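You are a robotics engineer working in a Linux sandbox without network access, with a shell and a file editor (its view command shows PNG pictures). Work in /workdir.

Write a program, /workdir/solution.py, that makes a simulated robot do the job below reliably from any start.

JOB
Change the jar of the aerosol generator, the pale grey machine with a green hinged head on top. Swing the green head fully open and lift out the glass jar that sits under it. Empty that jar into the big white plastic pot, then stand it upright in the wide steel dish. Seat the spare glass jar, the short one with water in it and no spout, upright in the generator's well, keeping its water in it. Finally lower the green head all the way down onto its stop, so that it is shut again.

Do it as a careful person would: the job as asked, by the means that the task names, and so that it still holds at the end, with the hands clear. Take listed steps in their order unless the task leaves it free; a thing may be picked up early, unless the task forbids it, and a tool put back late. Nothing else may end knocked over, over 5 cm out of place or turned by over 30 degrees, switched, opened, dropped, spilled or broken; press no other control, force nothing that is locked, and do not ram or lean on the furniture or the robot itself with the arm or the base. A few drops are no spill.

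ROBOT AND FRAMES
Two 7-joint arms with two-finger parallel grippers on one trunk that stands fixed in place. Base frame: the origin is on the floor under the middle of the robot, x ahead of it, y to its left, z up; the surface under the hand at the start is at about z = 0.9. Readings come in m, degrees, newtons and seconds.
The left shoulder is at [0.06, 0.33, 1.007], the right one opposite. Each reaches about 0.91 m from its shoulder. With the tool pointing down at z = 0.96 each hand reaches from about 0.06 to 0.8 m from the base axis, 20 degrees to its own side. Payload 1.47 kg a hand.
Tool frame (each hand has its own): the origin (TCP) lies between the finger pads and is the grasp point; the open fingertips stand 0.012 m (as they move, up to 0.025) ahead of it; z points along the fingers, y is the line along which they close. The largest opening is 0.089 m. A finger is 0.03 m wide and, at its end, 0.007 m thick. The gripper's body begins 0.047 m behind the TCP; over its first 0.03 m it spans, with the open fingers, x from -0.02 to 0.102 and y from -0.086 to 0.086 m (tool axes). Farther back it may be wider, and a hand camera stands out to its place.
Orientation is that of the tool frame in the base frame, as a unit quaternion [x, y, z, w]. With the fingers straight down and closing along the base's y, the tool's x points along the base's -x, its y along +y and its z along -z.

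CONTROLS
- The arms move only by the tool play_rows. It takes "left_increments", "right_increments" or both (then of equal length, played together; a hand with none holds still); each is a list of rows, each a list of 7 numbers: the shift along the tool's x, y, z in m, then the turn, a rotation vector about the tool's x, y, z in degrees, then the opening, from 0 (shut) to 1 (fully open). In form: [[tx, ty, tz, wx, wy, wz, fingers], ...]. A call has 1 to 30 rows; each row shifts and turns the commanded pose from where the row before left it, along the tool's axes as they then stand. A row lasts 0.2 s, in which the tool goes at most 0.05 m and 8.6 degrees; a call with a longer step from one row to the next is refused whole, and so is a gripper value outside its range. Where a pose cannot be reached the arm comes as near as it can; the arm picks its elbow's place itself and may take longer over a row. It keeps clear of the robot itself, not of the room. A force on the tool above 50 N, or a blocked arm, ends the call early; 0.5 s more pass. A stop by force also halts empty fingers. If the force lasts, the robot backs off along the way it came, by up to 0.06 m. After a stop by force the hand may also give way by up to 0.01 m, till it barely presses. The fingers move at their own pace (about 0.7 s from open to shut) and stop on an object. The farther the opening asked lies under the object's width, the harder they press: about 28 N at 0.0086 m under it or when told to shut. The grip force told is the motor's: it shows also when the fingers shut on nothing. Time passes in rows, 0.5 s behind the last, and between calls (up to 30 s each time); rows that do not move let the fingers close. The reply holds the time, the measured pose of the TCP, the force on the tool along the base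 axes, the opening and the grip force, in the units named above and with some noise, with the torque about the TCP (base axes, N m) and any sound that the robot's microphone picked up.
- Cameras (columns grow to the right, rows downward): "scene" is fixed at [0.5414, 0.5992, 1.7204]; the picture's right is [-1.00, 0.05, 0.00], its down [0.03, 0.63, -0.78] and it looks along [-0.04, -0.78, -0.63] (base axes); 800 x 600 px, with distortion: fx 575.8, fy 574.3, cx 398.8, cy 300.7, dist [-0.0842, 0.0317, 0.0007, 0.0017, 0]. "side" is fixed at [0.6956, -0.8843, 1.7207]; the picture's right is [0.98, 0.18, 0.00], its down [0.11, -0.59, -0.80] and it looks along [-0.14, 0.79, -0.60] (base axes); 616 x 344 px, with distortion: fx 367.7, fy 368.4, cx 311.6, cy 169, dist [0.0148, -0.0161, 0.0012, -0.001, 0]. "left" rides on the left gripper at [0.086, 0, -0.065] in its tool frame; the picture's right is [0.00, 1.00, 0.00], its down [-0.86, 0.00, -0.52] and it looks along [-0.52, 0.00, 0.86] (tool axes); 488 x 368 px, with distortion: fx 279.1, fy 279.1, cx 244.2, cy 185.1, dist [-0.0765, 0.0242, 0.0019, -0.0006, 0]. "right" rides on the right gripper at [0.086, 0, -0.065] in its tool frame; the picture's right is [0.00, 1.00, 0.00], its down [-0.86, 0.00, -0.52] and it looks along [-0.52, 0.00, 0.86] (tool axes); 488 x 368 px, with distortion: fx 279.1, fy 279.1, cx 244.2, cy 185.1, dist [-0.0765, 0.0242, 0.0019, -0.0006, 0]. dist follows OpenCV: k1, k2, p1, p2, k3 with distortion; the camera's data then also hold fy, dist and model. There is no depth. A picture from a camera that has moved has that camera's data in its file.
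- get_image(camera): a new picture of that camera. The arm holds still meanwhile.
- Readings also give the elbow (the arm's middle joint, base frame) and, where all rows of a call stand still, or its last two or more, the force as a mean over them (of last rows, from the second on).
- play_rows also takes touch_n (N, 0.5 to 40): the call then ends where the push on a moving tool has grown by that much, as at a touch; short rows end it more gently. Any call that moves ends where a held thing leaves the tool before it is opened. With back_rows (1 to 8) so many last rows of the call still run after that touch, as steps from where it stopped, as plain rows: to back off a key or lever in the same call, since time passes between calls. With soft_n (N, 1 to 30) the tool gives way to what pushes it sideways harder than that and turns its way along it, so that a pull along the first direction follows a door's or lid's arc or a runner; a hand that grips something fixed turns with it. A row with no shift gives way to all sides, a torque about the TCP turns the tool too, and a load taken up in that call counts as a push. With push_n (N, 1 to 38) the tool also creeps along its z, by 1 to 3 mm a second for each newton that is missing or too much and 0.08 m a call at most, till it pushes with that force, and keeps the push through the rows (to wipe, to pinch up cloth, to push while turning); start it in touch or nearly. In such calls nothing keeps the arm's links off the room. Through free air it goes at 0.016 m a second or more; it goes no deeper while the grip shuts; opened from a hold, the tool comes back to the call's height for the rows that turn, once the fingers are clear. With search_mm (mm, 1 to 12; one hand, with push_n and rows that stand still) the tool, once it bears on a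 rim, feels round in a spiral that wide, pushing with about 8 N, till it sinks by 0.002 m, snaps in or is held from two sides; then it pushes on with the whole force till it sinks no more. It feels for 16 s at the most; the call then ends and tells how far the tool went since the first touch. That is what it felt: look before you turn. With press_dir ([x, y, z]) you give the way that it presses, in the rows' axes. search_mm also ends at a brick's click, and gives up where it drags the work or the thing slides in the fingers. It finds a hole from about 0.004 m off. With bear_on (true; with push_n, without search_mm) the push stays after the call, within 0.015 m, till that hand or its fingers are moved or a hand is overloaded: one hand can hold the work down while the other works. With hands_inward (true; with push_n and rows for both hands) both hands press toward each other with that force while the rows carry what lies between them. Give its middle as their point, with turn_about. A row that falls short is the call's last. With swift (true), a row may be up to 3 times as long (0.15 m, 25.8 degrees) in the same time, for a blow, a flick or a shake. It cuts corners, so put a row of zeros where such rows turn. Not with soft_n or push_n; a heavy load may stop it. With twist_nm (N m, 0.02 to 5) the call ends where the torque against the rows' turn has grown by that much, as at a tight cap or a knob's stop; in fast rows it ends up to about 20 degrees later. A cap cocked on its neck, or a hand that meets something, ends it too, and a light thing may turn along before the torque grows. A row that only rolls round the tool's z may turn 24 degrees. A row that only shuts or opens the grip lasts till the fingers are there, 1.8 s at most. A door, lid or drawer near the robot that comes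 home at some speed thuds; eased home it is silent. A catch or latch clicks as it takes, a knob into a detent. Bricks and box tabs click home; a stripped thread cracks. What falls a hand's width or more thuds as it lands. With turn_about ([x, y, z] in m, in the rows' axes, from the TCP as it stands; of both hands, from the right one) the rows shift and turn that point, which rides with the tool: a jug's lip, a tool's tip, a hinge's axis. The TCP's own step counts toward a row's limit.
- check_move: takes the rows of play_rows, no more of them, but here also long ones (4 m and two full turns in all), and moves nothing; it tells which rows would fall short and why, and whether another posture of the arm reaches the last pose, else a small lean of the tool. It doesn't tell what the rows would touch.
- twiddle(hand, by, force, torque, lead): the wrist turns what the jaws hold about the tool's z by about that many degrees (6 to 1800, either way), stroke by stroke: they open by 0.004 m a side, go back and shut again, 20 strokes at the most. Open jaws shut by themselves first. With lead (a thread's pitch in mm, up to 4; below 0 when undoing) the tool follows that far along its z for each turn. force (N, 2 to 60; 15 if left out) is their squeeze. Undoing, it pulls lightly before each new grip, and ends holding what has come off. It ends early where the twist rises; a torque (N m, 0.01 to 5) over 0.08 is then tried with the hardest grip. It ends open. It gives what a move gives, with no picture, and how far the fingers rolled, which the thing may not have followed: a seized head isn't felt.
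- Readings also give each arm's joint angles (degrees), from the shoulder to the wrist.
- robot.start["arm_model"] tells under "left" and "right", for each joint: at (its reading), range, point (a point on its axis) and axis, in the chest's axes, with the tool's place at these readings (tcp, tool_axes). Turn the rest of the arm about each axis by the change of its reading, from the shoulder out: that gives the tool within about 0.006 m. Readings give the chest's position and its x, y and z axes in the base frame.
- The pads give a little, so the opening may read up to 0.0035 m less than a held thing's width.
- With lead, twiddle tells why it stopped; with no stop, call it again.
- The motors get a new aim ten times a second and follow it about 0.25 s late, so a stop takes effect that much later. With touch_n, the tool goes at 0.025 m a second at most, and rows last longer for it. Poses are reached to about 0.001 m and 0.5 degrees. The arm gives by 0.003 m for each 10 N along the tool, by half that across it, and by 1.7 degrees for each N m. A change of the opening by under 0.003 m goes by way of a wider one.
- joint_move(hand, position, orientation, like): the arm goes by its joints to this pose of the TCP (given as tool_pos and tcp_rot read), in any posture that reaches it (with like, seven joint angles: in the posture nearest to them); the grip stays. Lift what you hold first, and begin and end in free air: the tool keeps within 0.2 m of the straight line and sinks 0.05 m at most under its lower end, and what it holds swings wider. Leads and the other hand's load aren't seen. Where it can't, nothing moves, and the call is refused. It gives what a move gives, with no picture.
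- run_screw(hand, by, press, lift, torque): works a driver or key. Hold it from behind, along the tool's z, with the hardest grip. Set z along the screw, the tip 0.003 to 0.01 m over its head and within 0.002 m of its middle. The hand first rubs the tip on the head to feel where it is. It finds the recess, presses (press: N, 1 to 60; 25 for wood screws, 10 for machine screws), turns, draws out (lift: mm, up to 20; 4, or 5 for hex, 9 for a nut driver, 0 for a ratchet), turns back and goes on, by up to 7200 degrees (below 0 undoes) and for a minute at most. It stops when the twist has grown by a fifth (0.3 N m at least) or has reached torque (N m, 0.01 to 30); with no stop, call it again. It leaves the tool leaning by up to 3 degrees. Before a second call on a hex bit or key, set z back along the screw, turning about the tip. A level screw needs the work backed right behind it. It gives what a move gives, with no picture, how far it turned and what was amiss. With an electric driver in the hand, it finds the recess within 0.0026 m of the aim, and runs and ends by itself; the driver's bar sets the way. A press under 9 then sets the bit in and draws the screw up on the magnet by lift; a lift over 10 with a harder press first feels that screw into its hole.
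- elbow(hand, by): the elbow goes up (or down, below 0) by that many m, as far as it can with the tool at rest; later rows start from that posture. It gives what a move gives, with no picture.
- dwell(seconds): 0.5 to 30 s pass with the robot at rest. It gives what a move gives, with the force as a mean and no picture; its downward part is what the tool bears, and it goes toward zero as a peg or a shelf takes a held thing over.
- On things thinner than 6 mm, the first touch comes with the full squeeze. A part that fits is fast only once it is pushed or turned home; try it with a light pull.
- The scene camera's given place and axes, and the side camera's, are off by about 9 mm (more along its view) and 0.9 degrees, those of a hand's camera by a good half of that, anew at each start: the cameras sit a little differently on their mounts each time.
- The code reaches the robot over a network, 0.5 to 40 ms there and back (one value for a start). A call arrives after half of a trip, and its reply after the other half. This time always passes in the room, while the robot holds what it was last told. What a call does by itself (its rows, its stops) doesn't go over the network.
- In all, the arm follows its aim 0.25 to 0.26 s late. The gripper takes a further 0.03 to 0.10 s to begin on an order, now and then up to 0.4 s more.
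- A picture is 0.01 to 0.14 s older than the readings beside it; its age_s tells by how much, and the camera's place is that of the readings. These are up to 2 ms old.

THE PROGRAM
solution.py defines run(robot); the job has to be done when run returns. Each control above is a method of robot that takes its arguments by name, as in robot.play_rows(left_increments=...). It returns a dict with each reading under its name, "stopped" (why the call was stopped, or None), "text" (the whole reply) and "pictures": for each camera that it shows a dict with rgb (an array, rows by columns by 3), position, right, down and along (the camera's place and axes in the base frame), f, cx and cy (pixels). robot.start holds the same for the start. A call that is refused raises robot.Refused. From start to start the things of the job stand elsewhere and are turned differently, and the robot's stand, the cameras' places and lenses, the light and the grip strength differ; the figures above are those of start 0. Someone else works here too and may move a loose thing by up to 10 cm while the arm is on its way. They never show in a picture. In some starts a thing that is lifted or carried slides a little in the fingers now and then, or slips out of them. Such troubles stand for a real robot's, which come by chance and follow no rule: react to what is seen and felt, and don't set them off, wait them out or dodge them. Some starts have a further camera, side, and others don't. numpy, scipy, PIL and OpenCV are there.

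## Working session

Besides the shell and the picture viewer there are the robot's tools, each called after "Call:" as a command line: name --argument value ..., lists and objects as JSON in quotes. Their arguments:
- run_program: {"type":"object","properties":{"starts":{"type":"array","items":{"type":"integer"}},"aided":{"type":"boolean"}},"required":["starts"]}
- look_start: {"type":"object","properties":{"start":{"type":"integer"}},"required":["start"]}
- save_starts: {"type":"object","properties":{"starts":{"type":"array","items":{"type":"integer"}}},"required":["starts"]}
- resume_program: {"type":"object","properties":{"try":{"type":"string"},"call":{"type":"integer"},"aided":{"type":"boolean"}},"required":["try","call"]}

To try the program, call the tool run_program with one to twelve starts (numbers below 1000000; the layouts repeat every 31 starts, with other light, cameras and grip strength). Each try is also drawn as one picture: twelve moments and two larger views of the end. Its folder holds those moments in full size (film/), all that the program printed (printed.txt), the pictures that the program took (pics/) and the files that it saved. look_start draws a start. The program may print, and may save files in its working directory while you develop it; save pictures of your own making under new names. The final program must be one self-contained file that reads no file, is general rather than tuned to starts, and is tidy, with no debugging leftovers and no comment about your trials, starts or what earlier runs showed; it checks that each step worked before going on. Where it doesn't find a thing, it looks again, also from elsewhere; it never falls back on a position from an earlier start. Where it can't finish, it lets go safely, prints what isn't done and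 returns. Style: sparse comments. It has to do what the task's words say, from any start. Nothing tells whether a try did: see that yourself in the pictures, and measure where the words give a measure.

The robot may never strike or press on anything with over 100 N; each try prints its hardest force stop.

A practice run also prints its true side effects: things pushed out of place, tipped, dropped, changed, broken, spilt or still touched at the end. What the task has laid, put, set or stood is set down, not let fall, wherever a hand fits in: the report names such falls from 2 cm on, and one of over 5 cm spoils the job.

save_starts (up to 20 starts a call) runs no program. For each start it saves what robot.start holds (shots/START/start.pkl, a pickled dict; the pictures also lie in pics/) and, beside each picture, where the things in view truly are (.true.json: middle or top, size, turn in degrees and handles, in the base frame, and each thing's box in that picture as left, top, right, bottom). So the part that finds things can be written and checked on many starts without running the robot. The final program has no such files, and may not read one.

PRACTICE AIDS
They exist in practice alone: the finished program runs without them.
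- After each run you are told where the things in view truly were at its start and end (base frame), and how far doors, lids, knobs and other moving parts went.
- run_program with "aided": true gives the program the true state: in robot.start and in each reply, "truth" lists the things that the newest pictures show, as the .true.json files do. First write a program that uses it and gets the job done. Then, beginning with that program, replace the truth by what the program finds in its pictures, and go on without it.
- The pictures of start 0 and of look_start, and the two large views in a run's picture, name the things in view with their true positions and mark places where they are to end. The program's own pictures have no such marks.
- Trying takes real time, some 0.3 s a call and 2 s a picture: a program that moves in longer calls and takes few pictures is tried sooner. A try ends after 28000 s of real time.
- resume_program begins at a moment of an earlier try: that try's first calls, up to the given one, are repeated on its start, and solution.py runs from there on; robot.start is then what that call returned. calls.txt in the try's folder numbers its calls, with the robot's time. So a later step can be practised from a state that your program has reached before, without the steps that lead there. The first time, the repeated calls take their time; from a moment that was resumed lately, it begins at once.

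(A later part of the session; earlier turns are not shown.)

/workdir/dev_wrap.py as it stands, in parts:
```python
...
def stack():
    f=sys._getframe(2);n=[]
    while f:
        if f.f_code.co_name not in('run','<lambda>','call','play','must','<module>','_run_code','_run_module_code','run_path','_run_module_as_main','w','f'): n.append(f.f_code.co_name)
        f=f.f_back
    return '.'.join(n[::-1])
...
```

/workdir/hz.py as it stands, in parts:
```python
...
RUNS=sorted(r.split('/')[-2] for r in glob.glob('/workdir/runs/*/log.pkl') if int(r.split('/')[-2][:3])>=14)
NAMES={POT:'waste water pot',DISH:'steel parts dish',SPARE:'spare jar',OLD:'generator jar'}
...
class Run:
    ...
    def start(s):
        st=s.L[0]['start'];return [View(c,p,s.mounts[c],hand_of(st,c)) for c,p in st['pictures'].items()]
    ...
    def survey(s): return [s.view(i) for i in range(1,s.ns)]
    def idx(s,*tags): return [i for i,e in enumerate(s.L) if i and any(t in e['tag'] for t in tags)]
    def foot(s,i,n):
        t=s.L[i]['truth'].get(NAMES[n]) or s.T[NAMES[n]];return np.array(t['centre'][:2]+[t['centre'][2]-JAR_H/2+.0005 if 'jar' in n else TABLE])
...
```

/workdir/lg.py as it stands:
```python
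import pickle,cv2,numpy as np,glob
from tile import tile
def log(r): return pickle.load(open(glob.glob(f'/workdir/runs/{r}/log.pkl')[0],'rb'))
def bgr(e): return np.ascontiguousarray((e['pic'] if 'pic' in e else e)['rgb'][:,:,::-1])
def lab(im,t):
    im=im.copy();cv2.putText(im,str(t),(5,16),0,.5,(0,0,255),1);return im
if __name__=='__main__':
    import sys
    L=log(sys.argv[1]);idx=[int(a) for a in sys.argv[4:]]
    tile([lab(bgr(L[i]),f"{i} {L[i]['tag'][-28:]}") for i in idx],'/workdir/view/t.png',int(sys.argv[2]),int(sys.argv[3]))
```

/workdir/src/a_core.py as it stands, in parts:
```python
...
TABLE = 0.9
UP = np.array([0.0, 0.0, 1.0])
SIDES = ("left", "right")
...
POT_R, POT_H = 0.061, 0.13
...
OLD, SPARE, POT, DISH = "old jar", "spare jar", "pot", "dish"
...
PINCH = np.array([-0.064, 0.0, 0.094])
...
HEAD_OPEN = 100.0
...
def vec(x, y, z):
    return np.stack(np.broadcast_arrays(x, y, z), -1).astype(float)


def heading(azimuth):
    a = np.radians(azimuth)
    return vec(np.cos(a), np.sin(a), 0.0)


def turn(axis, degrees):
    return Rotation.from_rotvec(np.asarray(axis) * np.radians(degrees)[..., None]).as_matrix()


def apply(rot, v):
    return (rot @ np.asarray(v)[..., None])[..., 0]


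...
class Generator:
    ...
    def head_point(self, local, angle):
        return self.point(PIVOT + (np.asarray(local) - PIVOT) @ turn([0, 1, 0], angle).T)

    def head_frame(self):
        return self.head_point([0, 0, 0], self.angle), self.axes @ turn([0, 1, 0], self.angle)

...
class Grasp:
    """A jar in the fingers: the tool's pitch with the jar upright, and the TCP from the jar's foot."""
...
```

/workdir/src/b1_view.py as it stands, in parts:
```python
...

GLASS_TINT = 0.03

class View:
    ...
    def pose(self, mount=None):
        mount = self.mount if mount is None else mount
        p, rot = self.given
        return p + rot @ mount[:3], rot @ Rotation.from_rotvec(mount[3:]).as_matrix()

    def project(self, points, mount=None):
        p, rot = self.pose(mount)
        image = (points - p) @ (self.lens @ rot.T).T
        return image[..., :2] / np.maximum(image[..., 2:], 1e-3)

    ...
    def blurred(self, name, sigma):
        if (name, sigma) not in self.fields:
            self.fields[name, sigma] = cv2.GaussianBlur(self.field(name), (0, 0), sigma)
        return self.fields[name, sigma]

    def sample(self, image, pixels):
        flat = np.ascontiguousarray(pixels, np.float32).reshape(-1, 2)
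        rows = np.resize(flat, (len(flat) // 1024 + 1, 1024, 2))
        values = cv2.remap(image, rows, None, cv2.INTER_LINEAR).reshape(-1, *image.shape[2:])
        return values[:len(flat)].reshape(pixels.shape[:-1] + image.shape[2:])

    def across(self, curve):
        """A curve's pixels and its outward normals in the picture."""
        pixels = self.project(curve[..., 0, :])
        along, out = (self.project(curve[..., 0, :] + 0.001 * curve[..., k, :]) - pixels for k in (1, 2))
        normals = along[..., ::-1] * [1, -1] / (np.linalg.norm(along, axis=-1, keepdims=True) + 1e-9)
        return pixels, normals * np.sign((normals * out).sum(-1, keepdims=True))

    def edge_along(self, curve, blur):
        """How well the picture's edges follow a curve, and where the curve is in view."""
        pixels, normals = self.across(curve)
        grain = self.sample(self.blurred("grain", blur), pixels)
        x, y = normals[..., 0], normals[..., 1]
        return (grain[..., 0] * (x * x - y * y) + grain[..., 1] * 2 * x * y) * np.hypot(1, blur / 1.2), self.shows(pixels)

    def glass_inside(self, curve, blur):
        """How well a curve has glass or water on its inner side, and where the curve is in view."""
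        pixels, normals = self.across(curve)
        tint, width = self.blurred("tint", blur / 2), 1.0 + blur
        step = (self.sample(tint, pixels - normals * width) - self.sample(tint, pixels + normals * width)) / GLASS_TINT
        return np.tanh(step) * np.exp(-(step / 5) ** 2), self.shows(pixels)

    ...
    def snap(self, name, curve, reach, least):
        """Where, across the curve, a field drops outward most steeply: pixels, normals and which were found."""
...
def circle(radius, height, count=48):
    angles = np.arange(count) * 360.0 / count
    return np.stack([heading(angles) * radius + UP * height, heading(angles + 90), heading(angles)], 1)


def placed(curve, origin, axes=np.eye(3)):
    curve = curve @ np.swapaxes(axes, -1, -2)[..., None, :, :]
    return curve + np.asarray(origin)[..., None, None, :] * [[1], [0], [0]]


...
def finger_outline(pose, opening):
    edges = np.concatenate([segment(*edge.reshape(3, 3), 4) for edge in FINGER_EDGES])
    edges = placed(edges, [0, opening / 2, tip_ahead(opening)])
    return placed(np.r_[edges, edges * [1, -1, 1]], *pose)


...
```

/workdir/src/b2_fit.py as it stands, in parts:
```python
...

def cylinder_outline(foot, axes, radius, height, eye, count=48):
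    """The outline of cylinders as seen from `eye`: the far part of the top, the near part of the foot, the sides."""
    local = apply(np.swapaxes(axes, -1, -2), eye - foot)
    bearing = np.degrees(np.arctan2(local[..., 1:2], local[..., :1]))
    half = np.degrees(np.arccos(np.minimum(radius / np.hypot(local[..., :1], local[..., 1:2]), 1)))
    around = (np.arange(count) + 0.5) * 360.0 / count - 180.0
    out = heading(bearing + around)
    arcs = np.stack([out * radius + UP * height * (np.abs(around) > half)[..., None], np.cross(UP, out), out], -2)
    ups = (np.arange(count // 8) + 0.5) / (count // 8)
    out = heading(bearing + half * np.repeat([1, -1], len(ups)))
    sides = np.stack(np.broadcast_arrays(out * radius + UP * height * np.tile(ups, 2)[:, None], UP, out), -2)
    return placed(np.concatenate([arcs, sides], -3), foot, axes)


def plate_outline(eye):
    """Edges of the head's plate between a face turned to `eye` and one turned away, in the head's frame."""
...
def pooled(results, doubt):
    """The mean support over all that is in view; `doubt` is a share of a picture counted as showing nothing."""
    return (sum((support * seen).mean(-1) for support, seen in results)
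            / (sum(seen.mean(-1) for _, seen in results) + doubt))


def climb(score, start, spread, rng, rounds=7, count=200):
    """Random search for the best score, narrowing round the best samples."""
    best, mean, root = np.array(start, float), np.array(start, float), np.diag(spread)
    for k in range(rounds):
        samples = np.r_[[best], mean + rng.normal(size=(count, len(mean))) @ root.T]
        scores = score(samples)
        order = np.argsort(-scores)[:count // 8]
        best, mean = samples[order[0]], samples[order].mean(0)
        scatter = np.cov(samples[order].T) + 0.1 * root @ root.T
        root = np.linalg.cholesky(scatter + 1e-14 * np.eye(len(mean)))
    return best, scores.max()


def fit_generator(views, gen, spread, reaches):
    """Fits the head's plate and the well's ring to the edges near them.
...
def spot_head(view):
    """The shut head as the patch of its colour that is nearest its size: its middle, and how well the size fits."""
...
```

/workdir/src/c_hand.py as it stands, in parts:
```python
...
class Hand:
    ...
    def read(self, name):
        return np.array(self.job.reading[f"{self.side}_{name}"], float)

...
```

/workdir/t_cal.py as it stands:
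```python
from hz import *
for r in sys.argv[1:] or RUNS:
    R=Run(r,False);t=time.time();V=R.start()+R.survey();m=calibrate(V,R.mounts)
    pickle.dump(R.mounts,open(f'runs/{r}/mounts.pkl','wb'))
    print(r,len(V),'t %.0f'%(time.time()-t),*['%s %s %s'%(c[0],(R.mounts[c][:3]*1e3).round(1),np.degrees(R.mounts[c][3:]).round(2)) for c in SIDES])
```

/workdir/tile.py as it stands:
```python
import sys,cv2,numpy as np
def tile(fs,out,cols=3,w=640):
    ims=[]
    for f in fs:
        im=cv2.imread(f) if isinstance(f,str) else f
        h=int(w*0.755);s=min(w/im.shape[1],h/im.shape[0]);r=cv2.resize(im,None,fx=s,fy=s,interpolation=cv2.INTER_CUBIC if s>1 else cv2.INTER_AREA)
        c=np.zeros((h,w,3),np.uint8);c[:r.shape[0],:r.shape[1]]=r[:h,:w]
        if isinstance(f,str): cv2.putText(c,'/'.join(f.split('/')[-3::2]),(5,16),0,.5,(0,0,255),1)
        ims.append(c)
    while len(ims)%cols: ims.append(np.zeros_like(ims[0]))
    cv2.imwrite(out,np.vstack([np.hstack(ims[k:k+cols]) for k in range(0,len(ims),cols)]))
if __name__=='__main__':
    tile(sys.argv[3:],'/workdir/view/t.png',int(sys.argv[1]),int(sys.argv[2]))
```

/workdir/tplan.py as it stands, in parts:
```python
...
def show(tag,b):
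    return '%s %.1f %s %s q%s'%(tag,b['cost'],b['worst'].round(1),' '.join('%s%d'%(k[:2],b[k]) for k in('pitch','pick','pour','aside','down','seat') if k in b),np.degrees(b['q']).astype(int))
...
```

View /workdir/view/t.png

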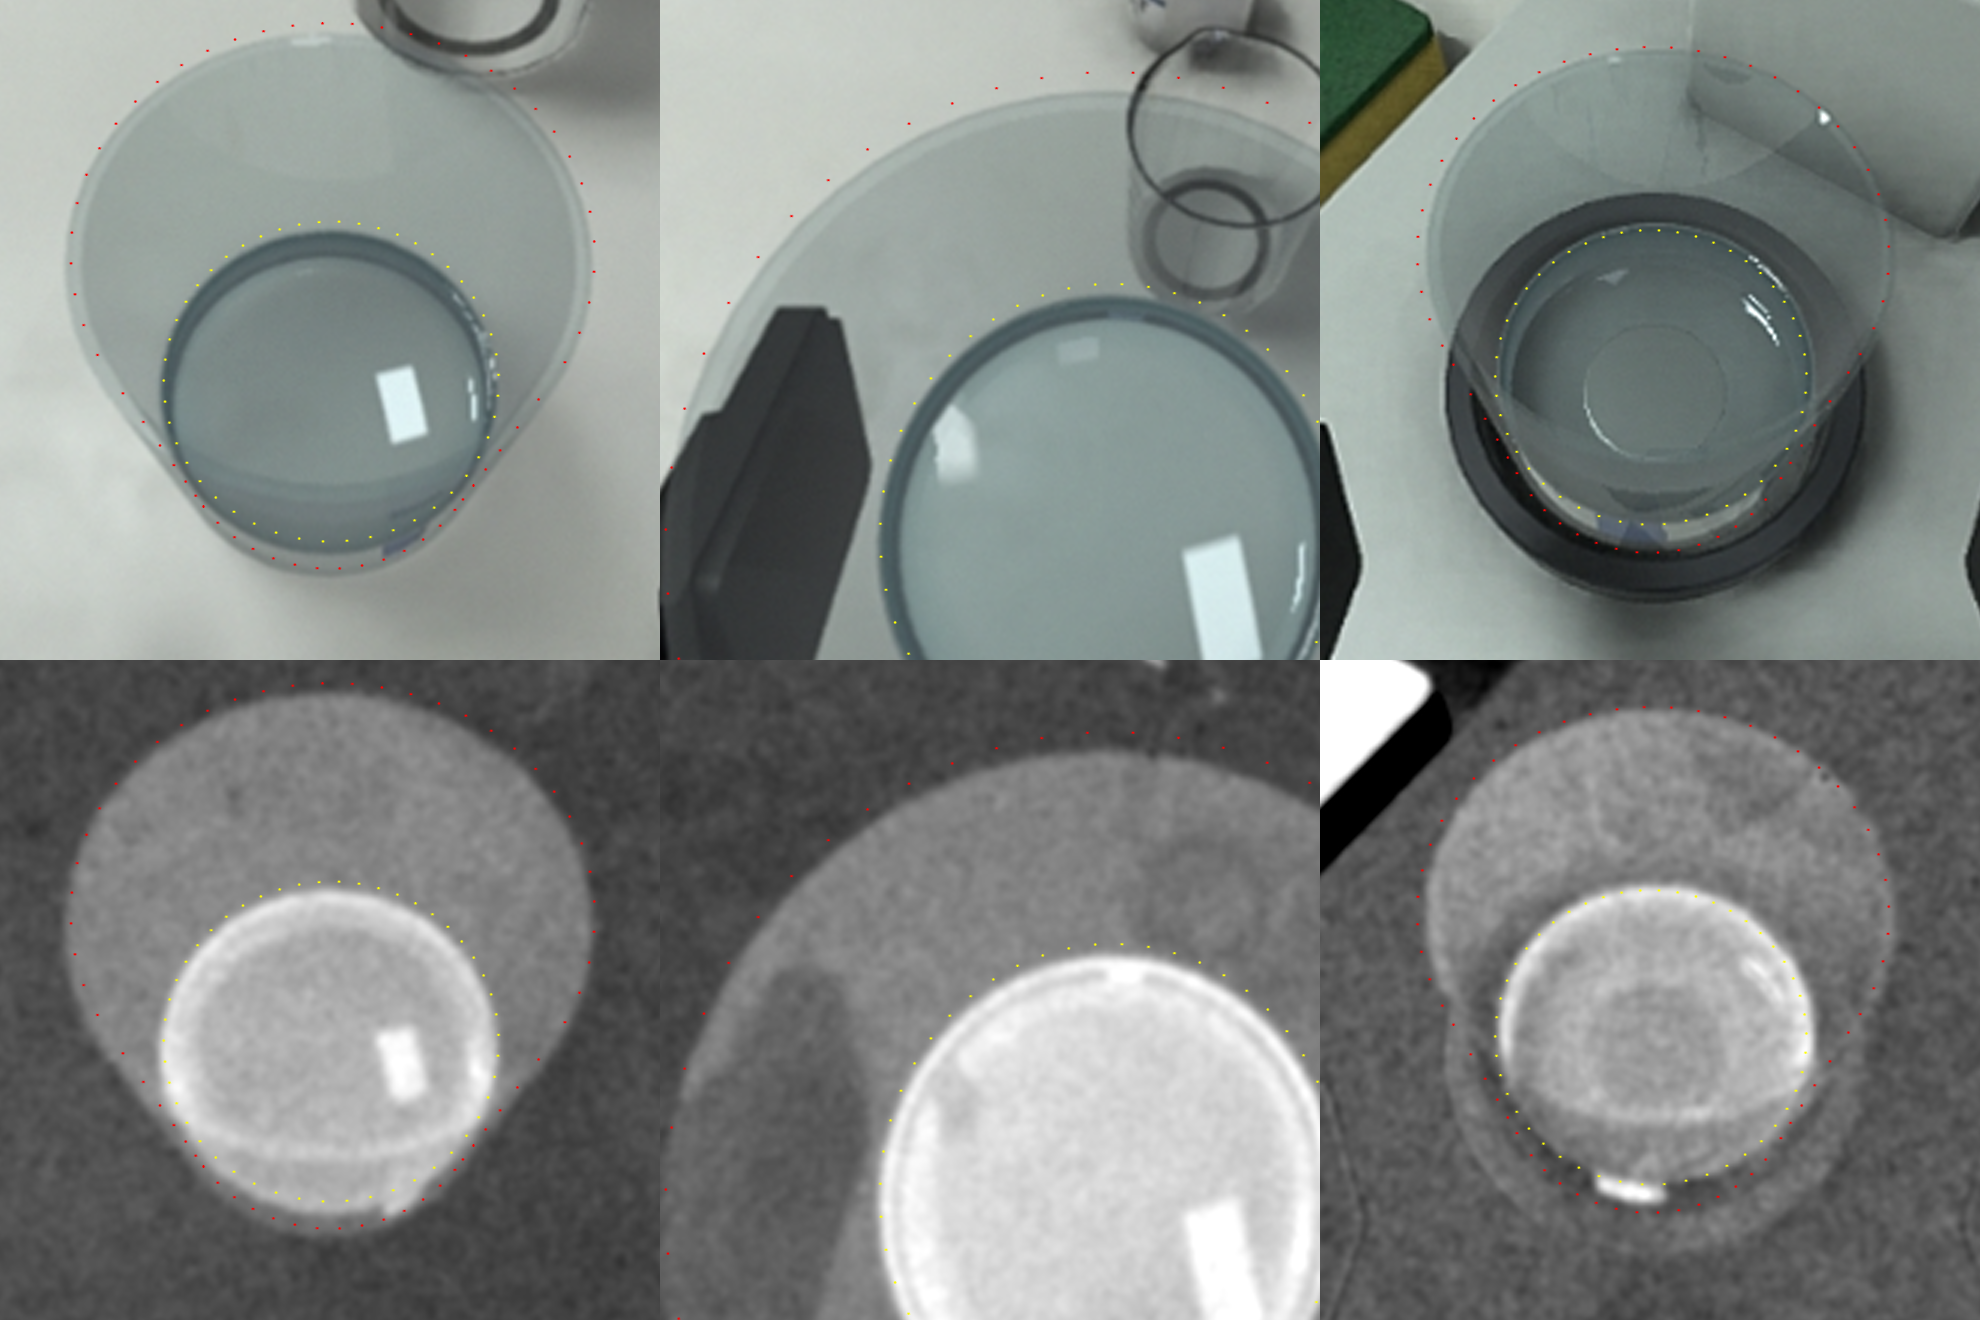

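```bash
cd /workdir; cat > t_p.py <<'E'
from hz import *
rs=np.arange(.035,.085,.001);zs=np.arange(-.004,.145,.002);out=[]
for n in (POT,DISH):
    acc=[]
    for r in RUNS[4::2]:
        R=Run(r);f=R.foot(R.ns-1,n);V=R.survey()
        C=np.array([[circle(a,z) for a in rs] for z in zs]);C=placed(C,f)
        acc.append(pooled([v.edge_along(C,.6) for v in V],.1))
    m=np.mean(acc,0);out.append(cv2.resize((m[::-1]*400).clip(0,255).astype(np.uint8),None,fx=8,fy=8,interpolation=0))
    pk=(m==ndimage.maximum_filter(m,5))&(m>.12)
    print(n,[(round(rs[j],3),round(zs[i],3),round(m[i,j],2)) for i,j in zip(*np.nonzero(pk))])
E
python t_p.py | sed 's/np.float64//g'
```

```text
pot [((0.052), (-0.002), (0.36)), ((0.06), (0.0), (0.35)), ((0.056), (0.012), (0.45)), ((0.038), (0.014), (0.22)), ((0.047), (0.024), (0.24)), ((0.069), (0.032), (0.17)), ((0.037), (0.042), (0.19)), ((0.068), (0.048), (0.15)), ((0.073), (0.06), (0.15)), ((0.082), (0.066), (0.13)), ((0.079), (0.082), (0.12)), ((0.059), (0.13), (0.51))]
dish [((0.083), (-0.004), (0.34)), ((0.08), (0.008), (0.33)), ((0.063), (0.012), (0.53)), ((0.084), (0.02), (0.34)), ((0.079), (0.024), (0.33)), ((0.075), (0.04), (0.48))]
```

```bash
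cd /workdir; python - <<'E'
s=open('src/b2_fit.py').read()
s=s.replace('''def climb(''','''def support(name, views, feet, slack, axes=np.eye(3), water=WATER_LEVEL):
    """How well the pictures bear out a thing at each of these places, give or take `slack` (about 0 to 1)."""
    count = 24 if slack > 0.003 else 48
    results = []
    for view in views:
        eye = view.pose()[0]
        pixels = slack * view.lens[0, 0] / np.median(np.linalg.norm(feet + UP * 0.04 - eye, axis=-1))
        blur = float(np.clip(np.round(pixels * 2) / 2, 1.0, 8.0))
        if name in RIMS:
            results += [view.edge_along(placed(circle(*rim, count), feet), blur) for rim in RIMS[name]]
            if name == POT:
                results.append(view.edge_along(cylinder_outline(feet, axes, POT_R, POT_H, eye, count), blur))
        else:
            results.append(view.glass_inside(cylinder_outline(feet, axes, GLASS_R, GLASS_H, eye, count), blur))
            if water is not None:
                surface = feet + axes[..., 2] * np.asarray(water)[..., None]
                results.append(view.glass_inside(placed(circle(WATER_R, 0, count), surface), blur))
    return pooled(results, 0.25 * len(results) / np.sqrt(len(views)))


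def candidates(name, views, middle, reach, rng, count=4, **look):
    """The places within `reach` of `middle`, at its height, where the thing shows best: (support, foot), best first."""
    x, y = np.meshgrid(*(np.arange(-r, r + 0.004, 0.008) for r in reach), indexing="ij")
    places = middle + vec(x, y, 0.0)
    coarse = np.concatenate([support(name, views, part, 0.004, **look)
                             for part in np.array_split(places, 1 + x.size // 1500)])
    peaks = np.where(coarse == ndimage.maximum_filter(coarse, 7), coarse, -1).ravel()
    found = []
    for place in places.reshape(-1, 3)[np.argsort(-peaks)[:count]]:
        for slack in (0.0025, 0.001):
            shift, score = climb(lambda s: support(name, views, place + vec(*s.T, 0.0), slack, **look),
                                 [0, 0], [1.5 * slack] * 2, rng, 3, 40)
            place = place + vec(*shift, 0.0)
        found.append((score, place))
    return sorted(found, key=lambda item: -item[0])


def climb(''')
s=s.replace('''def cylinder_outline''','''GLASS_R, GLASS_H = 0.0335, 0.078
WATER_R, WATER_LEVEL = 0.032, 0.021
RIMS = {POT: ((0.0595, 0.13), (0.056, 0.012)), DISH: ((0.075, 0.04), (0.063, 0.012))}


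def cylinder_outline''',1)
open('src/b2_fit.py','w').write(s)
s=open('src/b1_view.py').read()
a=s.index("    def across");b=s.index("    def edge_along")
s=s[:a]+'''    def across(self, curve):
        """A curve's pixels and its outward normals in the picture."""
        p, rot = self.pose()
        matrix = (self.lens @ rot.T).astype(np.float32)
        image = (curve.reshape(-1, 3).astype(np.float32) @ matrix.T).reshape(curve.shape)
        point = image[..., 0, :] - matrix @ p.astype(np.float32)
        pixels = point[..., :2] / np.maximum(point[..., 2:], 1e-3)
        (ax, ay), (ox, oy) = ([image[..., k, i] - pixels[..., i] * image[..., k, 2] for i in (0, 1)] for k in (1, 2))
        scale = np.sign(ay * ox - ax * oy) / (np.hypot(ax, ay) + 1e-9)
        return pixels, np.stack([ay * scale, -ax * scale], -1)

'''+s[b:]
s=s.replace("GLASS_TINT = 0.03","GLASS_TINT = 0.02")
open('src/b1_view.py','w').write(s)
E
cat > t_s.py <<'E'
from hz import *
rng=np.random.default_rng(0)
for r in sys.argv[1:] or RUNS:
    R=Run(r);V=R.survey()+[v for v in R.start() if v.camera!='scene'];t=time.time();o=[]
    ms=[spot_head(v) for v in V];m=np.median([a for a,f in ms if f>.4],0)
    g=Generator([m[0]-.022,m[1],1.],0);g,n=fit_generator(V,g,np.array([.02,.02,.005,5,3]),(8,4,2.5,2))
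    o.append('gen %s yaw %.1f a %.1f %s'%(((g.well-R.W)*1e3).round(1),g.yaw,g.angle,n.astype(int)))
    for n in (POT,DISH,SPARE):
        c=candidates(n,V,np.r_[g.well[:2]-[.27,0],TABLE],(.32,.64),rng)
        o.append('%s %s %.2f/%.2f'%(n[:3],((c[0][1]-R.foot(R.ns-1,n))[:2]*1e3).round().astype(int),c[0][0],c[1][0]))
    print(r[4:],*o,'t %.0f'%(time.time()-t),sep=' | ')
E
python t_s.py
```

```text
start12 | gen [0.1 1.1 0.6] yaw 0.3 a 0.3 [151 213] | pot [0 0] 0.41/0.19 | dis [0 0] 0.47/0.23 | spa [0 1] 0.70/0.29 | t 5
start22 | gen [-0.8 -0.7  1.7] yaw -0.1 a 0.0 [204 216] | pot [0 0] 0.40/0.15 | dis [0 0] 0.42/0.21 | spa [-1 -2] 0.67/0.30 | t 5
start13 | gen [1.5 0.  1.3] yaw -0.3 a 0.2 [218 218] | pot [1 0] 0.37/0.17 | dis [2 1] 0.44/0.23 | spa [1 0] 0.71/0.33 | t 5
start27 | gen [ 1.6  0.9 -0. ] yaw 0.3 a 0.2 [138 196] | pot [0 0] 0.43/0.19 | dis [0 1] 0.48/0.25 | spa [0 0] 0.70/0.31 | t 5
start29 | gen [-1.3  0.4  3.5] yaw 0.5 a -0.0 [147 227] | pot [0 0] 0.42/0.19 | dis [1 0] 0.43/0.22 | spa [0 0] 0.67/0.29 | t 5
start4 | gen [-0.7  0.1 -1. ] yaw -0.1 a 0.3 [189 219] | pot [-1  0] 0.37/0.16 | dis [-1 -1] 0.49/0.23 | spa [-1 -1] 0.69/0.32 | t 5
start6 | gen [0.4 0.8 1.8] yaw -0.1 a 0.1 [207 221] | pot [0 0] 0.41/0.17 | dis [1 0] 0.50/0.23 | spa [0 1] 0.68/0.29 | t 6
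start9 | gen [-2.1  1.1  2. ] yaw -0.1 a 0.1 [159 225] | pot [-1  0] 0.40/0.17 | dis [-1  1] 0.47/0.23 | spa [-1  1] 0.68/0.30 | t 6
start13 | gen [ 1.  -0.3  2. ] yaw -0.0 a 0.2 [212 272] | pot [1 0] 0.33/0.17 | dis [2 0] 0.44/0.20 | spa [1 0] 0.67/0.31 | t 6
start27 | gen [0.5 0.7 0. ] yaw 0.5 a 0.2 [204 361] | pot [0 0] 0.43/0.20 | dis [0 1] 0.47/0.26 | spa [1 0] 0.70/0.30 | t 6
start32 | gen [ 0.2  0.5 -0. ] yaw 0.1 a 0.3 [256 354] | pot [0 0] 0.44/0.22 | dis [-1  0] 0.50/0.32 | spa [0 0] 0.69/0.31 | t 6
start33 | gen [-0.  -1.6  0.9] yaw 0.3 a 0.1 [194 367] | pot [-1  0] 0.38/0.18 | dis [ 1 -1] 0.47/0.20 | spa [ 1 -2] 0.71/0.26 | t 6
start36 | gen [ 0.5 -0.4  1.7] yaw -0.1 a 0.1 [232 363] | pot [0 1] 0.38/0.16 | dis [1 1] 0.47/0.18 | spa [2 1] 0.70/0.28 | t 6
start38 | gen [0.2 0.2 1.5] yaw 0.2 a 0.3 [134 219] | pot [0 0] 0.38/0.16 | dis [1 0] 0.44/0.23 | spa [1 0] 0.69/0.28 | t 4
start39 | gen [ 1.9  0.4 -1.2] yaw 0.3 a 0.5 [198 221] | pot [-1  0] 0.45/0.18 | dis [0 1] 0.48/0.28 | spa [0 0] 0.66/0.29 | t 4
start41 | gen [-1.2 -0.6  1.8] yaw 0.2 a 0.2 [227 351] | pot [ 0 -1] 0.43/0.18 | dis [ 0 -1] 0.48/0.24 | spa [ 1 -1] 0.69/0.30 | t 6
```

```bash
cd /workdir
cat >> src/b2_fit.py <<'E'


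def head_angle(view, gen):
    """Roughly how far the head is open."""
    green, scores = view.blurred("green", 2.0), []
    angles = np.arange(0.0, HEAD_OPEN + 1)
    for angle in angles:
        origin, axes = Generator(gen.well, gen.yaw, angle).head_frame()
        pixels, normals = view.across(placed(plate_outline((view.pose()[0] - origin) @ axes), origin, axes))
        scores.append(np.sum(view.sample(green, pixels - 3 * normals) - view.sample(green, pixels + 3 * normals)))
    return angles[np.argmax(scores)]


def fit_held(view, pose, grasp, level, rng):
    """The jar in the fingers: its grasp, and how well its glass and its water show."""
    azimuth = np.degrees(np.arctan2(pose[1][0, 1], -pose[1][1, 1]))
    forward, across = heading(azimuth), heading(azimuth + 90)
    pitch = np.degrees(np.arctan2(-pose[1][:, 2] @ UP, pose[1][:, 2] @ forward))

    def score(x, slack, wet=level is not None):
        axes = turn(across, x[:, 2])
        feet = pose[0] - apply(axes, x[:, :1] * forward + x[:, 1:2] * UP) + x[:, 3:4] * across
        doubts = (x - [grasp.ahead, grasp.height, pitch - grasp.pitch, 0, 0]) / [0.02, 0.08, 25, 0.003, 0.012]
        return support(OLD, [view], feet, slack, axes, level + x[:, 4] if wet else None) - 0.1 * (doubts ** 2).sum(1)

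    found = []
    for slide, spread in ((0.0, [0.002, 0.002, 2, 0.0005, 0.001]), (0.012, [0.006, 0.012, 7, 0.0005, 0.001])):
        x = [grasp.ahead, grasp.height + slide, pitch - grasp.pitch, 0, 0]
        x, _ = climb(lambda x: score(x, 0.002), x, spread, rng, 6, 400)
        found.append(climb(lambda x: score(x, 0.0005), x, [0.001, 0.0015, 1.5, 0.0005, 0.001], rng, 6))
    x, best = max(found, key=lambda item: item[1])
    return x, best, score(x[None], 0.0005, False)[0]
E
cat > t_e.py <<'E'
from hz import *
rng=np.random.default_rng(0);mode=sys.argv[1]
for r in sys.argv[2:] or RUNS:
    R=Run(r);o=[];t=time.time()
    if mode=='head':
        g=Generator(R.W+rng.normal(size=3)*[.0012,.0012,.0005],.3)
        for i in R.idx('swing_head'):
            v=R.view(i);g.angle=head_angle(v,g);g,n=fit_generator([v],g,np.array([.0015,.0015,.0007,.4,3]),(5,2.5,2));T=Generator(R.W,0,R.L[i]['truth']['generator head']['now'])
            o.append('%.1f %s%d'%(g.angle-T.angle,((g.head_point(PINCH,g.angle)-T.head_point(PINCH,T.angle))*1e3).round(1),n[0]))
    if mode=='ring':
        for i in R.idx('close_in')[:2]+R.idx('seat.'):
            g=Generator(R.W+rng.normal(size=3)*[.0012,.0012,.0003],.3,100);g,n=fit_generator([R.view(i)],g,np.array([.002,.002,.0003,.3,1]),(5,2.5,2))
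            o.append('%s%d'%(((g.well-R.W)[:2]*1e3).round(1),n[1]))
    if mode=='find':
        for i in R.idx('find'):
            tag=R.L[i]['tag'];v=R.view(i);done=R.idx('stand_in_dish');late=done and i>done[-1]
            n=POT if 'empty' in tag else DISH if 'dish.still' in tag else SPARE if late else OLD
            f=R.foot(i,n);c=candidates(n,[v],f+[.003,.002,0],(.12,.12),rng,**(dict(water=None) if 'dish.find' in tag else {}))
            o.append('%s%s%.2f/%.2f'%(n[0],((c[0][1]-f)[:2]*1e3).round().astype(int),c[0][0],c[1][0]))
    if mode=='held':
        for i in R.idx('held','still_there'):
            e=R.L[i];v=R.view(i);done=R.idx('stand_in_dish');n=SPARE if done and i>done[-1] else OLD;T=e['truth'][NAMES[n]]
            wet=not('empty.held' in e['tag'] or 'dish' in e['tag']);p,rot=v.hand[0];az=np.degrees(np.arctan2(rot[0,1],-rot[1,1]))
            x,s,s0=fit_held(v,v.hand[0],Grasp(e['grasp']['pitch']),WATER_LEVEL if wet else None,rng)
            A=turn(heading(az+90),x[2]);c=p-A@(x[0]*heading(az)+(x[1]-.039)*UP)+x[3]*heading(az+90);d=(c-T['centre'])*1e3
            o.append('%.1f %.1f t%.0f/%d %.2f'%(d@heading(az),d[2],x[2],T['tilt'],s))
    print(r[4:],*o,'t%.0f'%(time.time()-t),sep='|')
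E
python t_e.py head | sed 's/  */ /g'; python t_e.py ring | sed 's/  */ /g'
```

```text
start12|-0.2 [ 0.4 0.2 -0.9]52|-0.0 [ 0.6 0.3 -0.3]50|-0.4 [-0.1 0.6 -0.3]57|-0.5 [-0.4 0.6 -0.4]58|0.1 [0.8 0. 0. ]30|-0.2 [ 0.3 0. -0.8]52|t0
start22|-0.2 [ 0. 0.1 -1.1]52|0.1 [ 0.2 -0.3 -0.4]50|-0.3 [-0.4 0.6 -0.4]56|-0.2 [-0.6 0.3 -0.8]57|-0.0 [ 0.1 0.4 -0.9]30|-0.1 [-0. -0.2 -1.2]52|t0
start13|-0.4 [ 1.6 -0.1 -1.1]52|-0.2 [ 1.4 -0.1 -0.3]50|-0.6 [ 0.6 0.2 -0.9]57|t0
start27|-0.2 [ 0.3 0.3 -0.7]52|-0.0 [ 0.6 0.5 -0.7]50|-0.5 [-0. 0.5 -1. ]58|t0
start29|-0.0 [ 0.6 0.2 -0.2]50|0.2 [1. 0.3 0.8]50|-0.3 [-0.1 0.6 -0. ]58|-0.2 [0.4 0.4 0. ]58|-0.1 [0.1 0.3 0.5]32|-0.1 [ 0.7 0.1 -0.1]50|t0
start4|0.0 [-0.3 0.3 -1. ]52|0.2 [ 0.2 0.3 -0.6]50|0.0 [-1.6 1.2 -1.3]58|-0.2 [-0.8 0.9 -1. ]58|-0.2 [-0.7 1.1 -0.8]34|0.1 [-0.6 0.4 -0.8]52|t0
start6|-0.4 [ 0.3 -0.1 -1.4]51|-0.1 [ 0.4 -0.4 -0.6]50|-0.3 [-0.5 0.3 -1.1]57|-0.0 [ 0.6 0.1 -1.4]57|-0.4 [-0.3 0.2 -1.3]30|-0.3 [ 0.6 0.2 -1.7]51|t0
start9|4.3 [ 0.7 1.1 11. ]39|0.2 [-0.1 1. 0.1]50|-0.1 [-0.6 1.3 0. ]57|0.1 [-0.1 1.2 -0.1]58|0.1 [-0.2 0.8 0.3]30|-0.1 [-0.6 1. -0.1]52|t0
start13|-0.4 [ 1.1 -0.2 -0.8]52|-0.2 [ 1. -0.4 -0. ]50|-0.5 [ 0.4 0.4 -0.1]58|-0.4 [ 0.7 0.2 -0.4]58|-0.3 [ 1.1 0.2 -1.1]32|-0.3 [ 1.5 -0.2 -0.9]52|t0
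start27|-0.4 [ 0.2 0.4 -1.3]52|-0.1 [ 0.9 0.5 -1. ]50|-0.5 [ 0. 1. -1.7]57|-0.4 [ 0.5 0.8 -1.8]56|-0.3 [ 1. 0.7 -1. ]30|-0.3 [ 0.4 0.6 -1.6]52|t0
start32|-0.3 [ 0.4 -0.5 -1.8]52|0.1 [ 1. -0.4 -1.1]50|-0.2 [ 0.6 0.1 -1.3]56|-0.3 [-0.4 0.5 -1.5]57|-0.1 [-0.1 0.3 -0.7]30|-0.2 [ 0.4 -0.4 -1.8]51|t0
start33|-0.3 [ 0.8 -0.6 -1.7]52|0.2 [ 1.5 -0.4 -0.5]50|0.1 [ 1.5 -0.7 -1.4]57|0.1 [ 1.5 -0.2 -1.4]58|-0.1 [ 1.4 0.1 -0.8]30|-0.3 [ 0.9 -0.4 -1.9]51|t0
start36|-0.4 [ 1.6 0.3 -1.2]52|-0.2 [ 1.4 -0.1 -1.1]50|-0.4 [ 1.3 0.3 -0.7]58|-0.7 [ 0.9 0.2 -0.6]58|-0.3 [ 2. 0.3 -0.9]34|3.2 [2.7 0.3 7.4]42|t0
start38|4.0 [ 2.1 0.1 10.2]38|-0.1 [1.4 0.1 0.1]50|-0.4 [ 0.9 0.5 -0.4]57|-0.5 [ 0.9 0.5 -0.6]57|-0.2 [ 1.4 0.6 -0.6]32|3.7 [2.5 0.7 9.3]42|t0
start39|0.0 [3.2 1.4 0.1]51|0.4 [3.2 0.9 0.8]50|0.4 [3.9 1.6 0.3]57|-0.1 [-0.2 0.1 -1.2]57|-0.2 [-0.3 -0.1 -1.3]31|-0.2 [ 0.2 -0. -1.7]50|t0
start41|-0.2 [ 0.1 -0.2 -0.4]52|0.1 [-0.2 1. 0.2]50|-0.1 [-0.4 0.1 -1.2]57|-0.1 [-0.5 0.5 -0.6]58|-0.2 [-1. 0.4 -1.2]32|-0.1 [-0. -0.2 -0.4]51|t0
start12|[-0.4 0. ]53|[-0.4 0.1]52|[-0.7 0.5]54|[-0.5 0.2]11|[-0.6 0.4]55|t0
start22|[-0.5 0.1]60|[-0.4 0.2]53|[-0.6 -0.3]53|[-0.3 -0.1]19|[-0.5 -0.4]56|t0
start13|[ 0.9 -1. ]54|[ 0.3 -1.4]47|t0
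start27|[-0.4 0.1]51|[-0.2 0.4]54|t0
start29|[0.2 0.4]54|[0.1 0.7]44|[0.2 0.7]50|[-0.3 0.4]11|[0.3 0.7]54|t0
start4|[-1. 0.5]60|[-1. -0.2]54|[-1.1 0.6]52|[-0.9 1.1]16|[-0.8 0.7]59|t0
start6|[-0.2 -0. ]60|[-0.1 0.3]53|[-0.2 -0.5]48|[ 0.3 -0.3]13|[-0.2 -0.3]54|t0
start9|[-1. 0.9]55|[-0.9 1. ]54|[-1. 0.8]60|[-0.3 0.5]6|[-0.8 0.8]59|t0
start13|[ 0.4 -0.6]55|[ 0.4 -0.8]56|[0.8 0.2]58|[-0.2 0.8]7|[0.3 0.3]59|t0
start27|[-0.2 0. ]53|[0.1 0.2]51|[-0.1 1.2]53|[-0.7 0.5]0|[-0.2 1.2]60|t0
start32|[-0.5 -0. ]49|[-0.5 0.3]48|[-0.5 0.2]52|[-0.9 -0.2]9|[0. 0.2]52|t0
start33|[-0.6 -1. ]52|[-0.8 -0.6]45|[-0.8 -1.2]52|[-0.6 -0.7]15|[-0.7 -1.2]53|t0
start36|[ 0.8 -0.8]52|[ 0.5 -0.8]46|[ 0.8 -0.6]50|[ 0.4 -0.2]10|[ 0.6 -0.2]51|t0
start38|[0.4 0.4]59|[0.2 0.5]54|[0.4 0.7]59|[0.3 0.8]4|[0.4 0.6]58|t0
start39|[-0.5 -0.5]55|[-0.7 -0.6]47|[-0.6 -0.6]50|[-0.5 -0.6]17|[-0.8 -0.6]54|t0
start41|[-0.3 0.1]59|[-0.5 0.9]54|[-0.2 0.3]59|[-0.6 0.4]14|[-0.1 -0.4]60|t0
```

```bash
cd /workdir; cat > t_f3.py <<'E'
from hz import *
for r in RUNS:
    R=Run(r);V=R.start()+R.survey();o=[]
    for c in SIDES:
        D=[]
        for v in V:
            if v.camera!=c: continue
            cu=finger_outline(*v.hand);px,n,ok=v.snap('dark',cu,8,.03);D.append(np.where(ok,((px-v.project(cu[:,0]))*n).sum(1),np.nan))
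        o.append('%d %s'%(len(D),np.nanmedian(np.array(D).reshape(len(D),2,5,4),(0,3)).ravel().round(1)))
    print(r[4:],*o,R.L[R.idx('swing')[0]]['cam'])
E
python t_f3.py 2>/dev/null | sed 's/  */ /g'
```

```text
start12 4 [-0.4 0.2 -0.1 -0.6 0.6 -1.3 0.1 0.2 -0.4 0.2] 4 [-0. -0.4 -0.6 0.6 -1.5 0.1 0.3 -0.1 -0.4 0.6] left
start22 4 [-0.2 0. 1.3 -1. -0.9 0.2 -0.1 -0.6 0.4 -1.3] 4 [-0. -0.3 0. 0.1 -0.3 0.1 0.8 0.3 0.2 0.2] right
start13 4 [-0.5 -0.7 0.1 -0.9 -0.3 0.5 0.6 0.6 -0.4 1. ] 4 [ 0.2 -0.6 -0.8 0.1 -0.4 0. 0.1 -0.3 -0.8 0.5] left
start27 4 [-0. -2.3 0.1 -0.3 0.3 -0.2 0. -0.4 -0.8 0.1] 4 [-0.1 -0.1 0.1 -0.9 1.4 0.2 -0.5 -0.5 0.2 -1.4] left
start29 4 [ 0.3 0. 0. -0.1 0.8 0.3 -0.7 -0.4 -0.4 -2.8] 4 [-0.1 0.1 0.1 0.1 -3.2 -0.1 -0.5 -0.1 1.1 -1. ] left
start4 4 [-1.2 0.4 0.8 -0.9 1. -0.4 -0.4 -0.3 0.2 -0.5] 4 [-0.1 0.2 -0.1 -0.1 0.3 -0.7 0.1 0.2 -0.1 -0.2] right
start6 4 [ 0. -1.1 -1. -0.3 0.6 -0. -1.1 -0.4 0.9 -1.7] 4 [ 0. -0.1 -0.4 0.3 -1.3 0. 0.1 -0. -0.6 0.9] right
start9 4 [ 0.1 -0.2 0.3 0. 1.1 -0.2 -1.5 -0.4 0. 1.8] 4 [ 0.2 -0.2 -0.3 0.4 -0.6 0.2 0. -0. 0. -0.2] left
start13 5 [-0.3 -0.3 -0.1 0. 0.6 0.2 1.1 0.1 -0.7 0.6] 3 [-0.5 -1.4 -0.9 0.2 -0.5 0.6 0.9 0.2 -1.2 0.3] left
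start27 5 [-0.7 0. 0.5 -1. 0.5 -0.6 0.4 -0.1 -0.6 0.4] 5 [ 0. -0.2 -0.2 -0.2 2.3 0.3 -0.2 -0.4 0.3 -1.3] left
start32 5 [-0.9 -0.1 -0.8 -0.1 1.2 -0.9 -0.2 -0.5 -0.6 0.2] 5 [ 0.5 0.2 -0. 0. -0.5 -0.3 -0.2 -0.2 -0.5 -0.3] left
start33 5 [ 0.1 0.5 0.1 0.3 -0.1 0.3 -0.2 -0.5 0.2 -1. ] 5 [-0.3 -0.2 0.3 -0.2 0.6 0.4 0.1 0.1 -0.4 0.2] left
start36 5 [ 0.1 0.4 0.2 -0.2 -0.7 1.2 0.5 0.2 -0.6 -0.3] 5 [ 0.3 0. 0.3 -0.5 0.7 0.1 0.3 -0. 0. -2.4] left
start38 4 [-0.4 -0.3 -0.2 -1.3 -1.2 0.4 -0.4 -0.5 0.1 -1.8] 3 [-0.2 -0.3 -0. 0.1 0. 0.4 -0. -0.1 0.3 0.2] left
start39 2 [ 2.3 2.5 0. -0.2 0.1 3.9 -1.8 -0.8 -0.1 -0.3] 5 [ 0.1 -0.7 -0.8 0.1 -0.4 -0.1 -0.2 -0.5 -0.4 0.1] left
start41 5 [-1.2 0. 2.3 -0.4 0.1 -1.4 -0.5 -0.9 -0.5 -0.1] 5 [ 0.6 -0.1 -0.4 0.4 -1.2 -0.3 -0.5 0.1 0.1 -0.5] right
```

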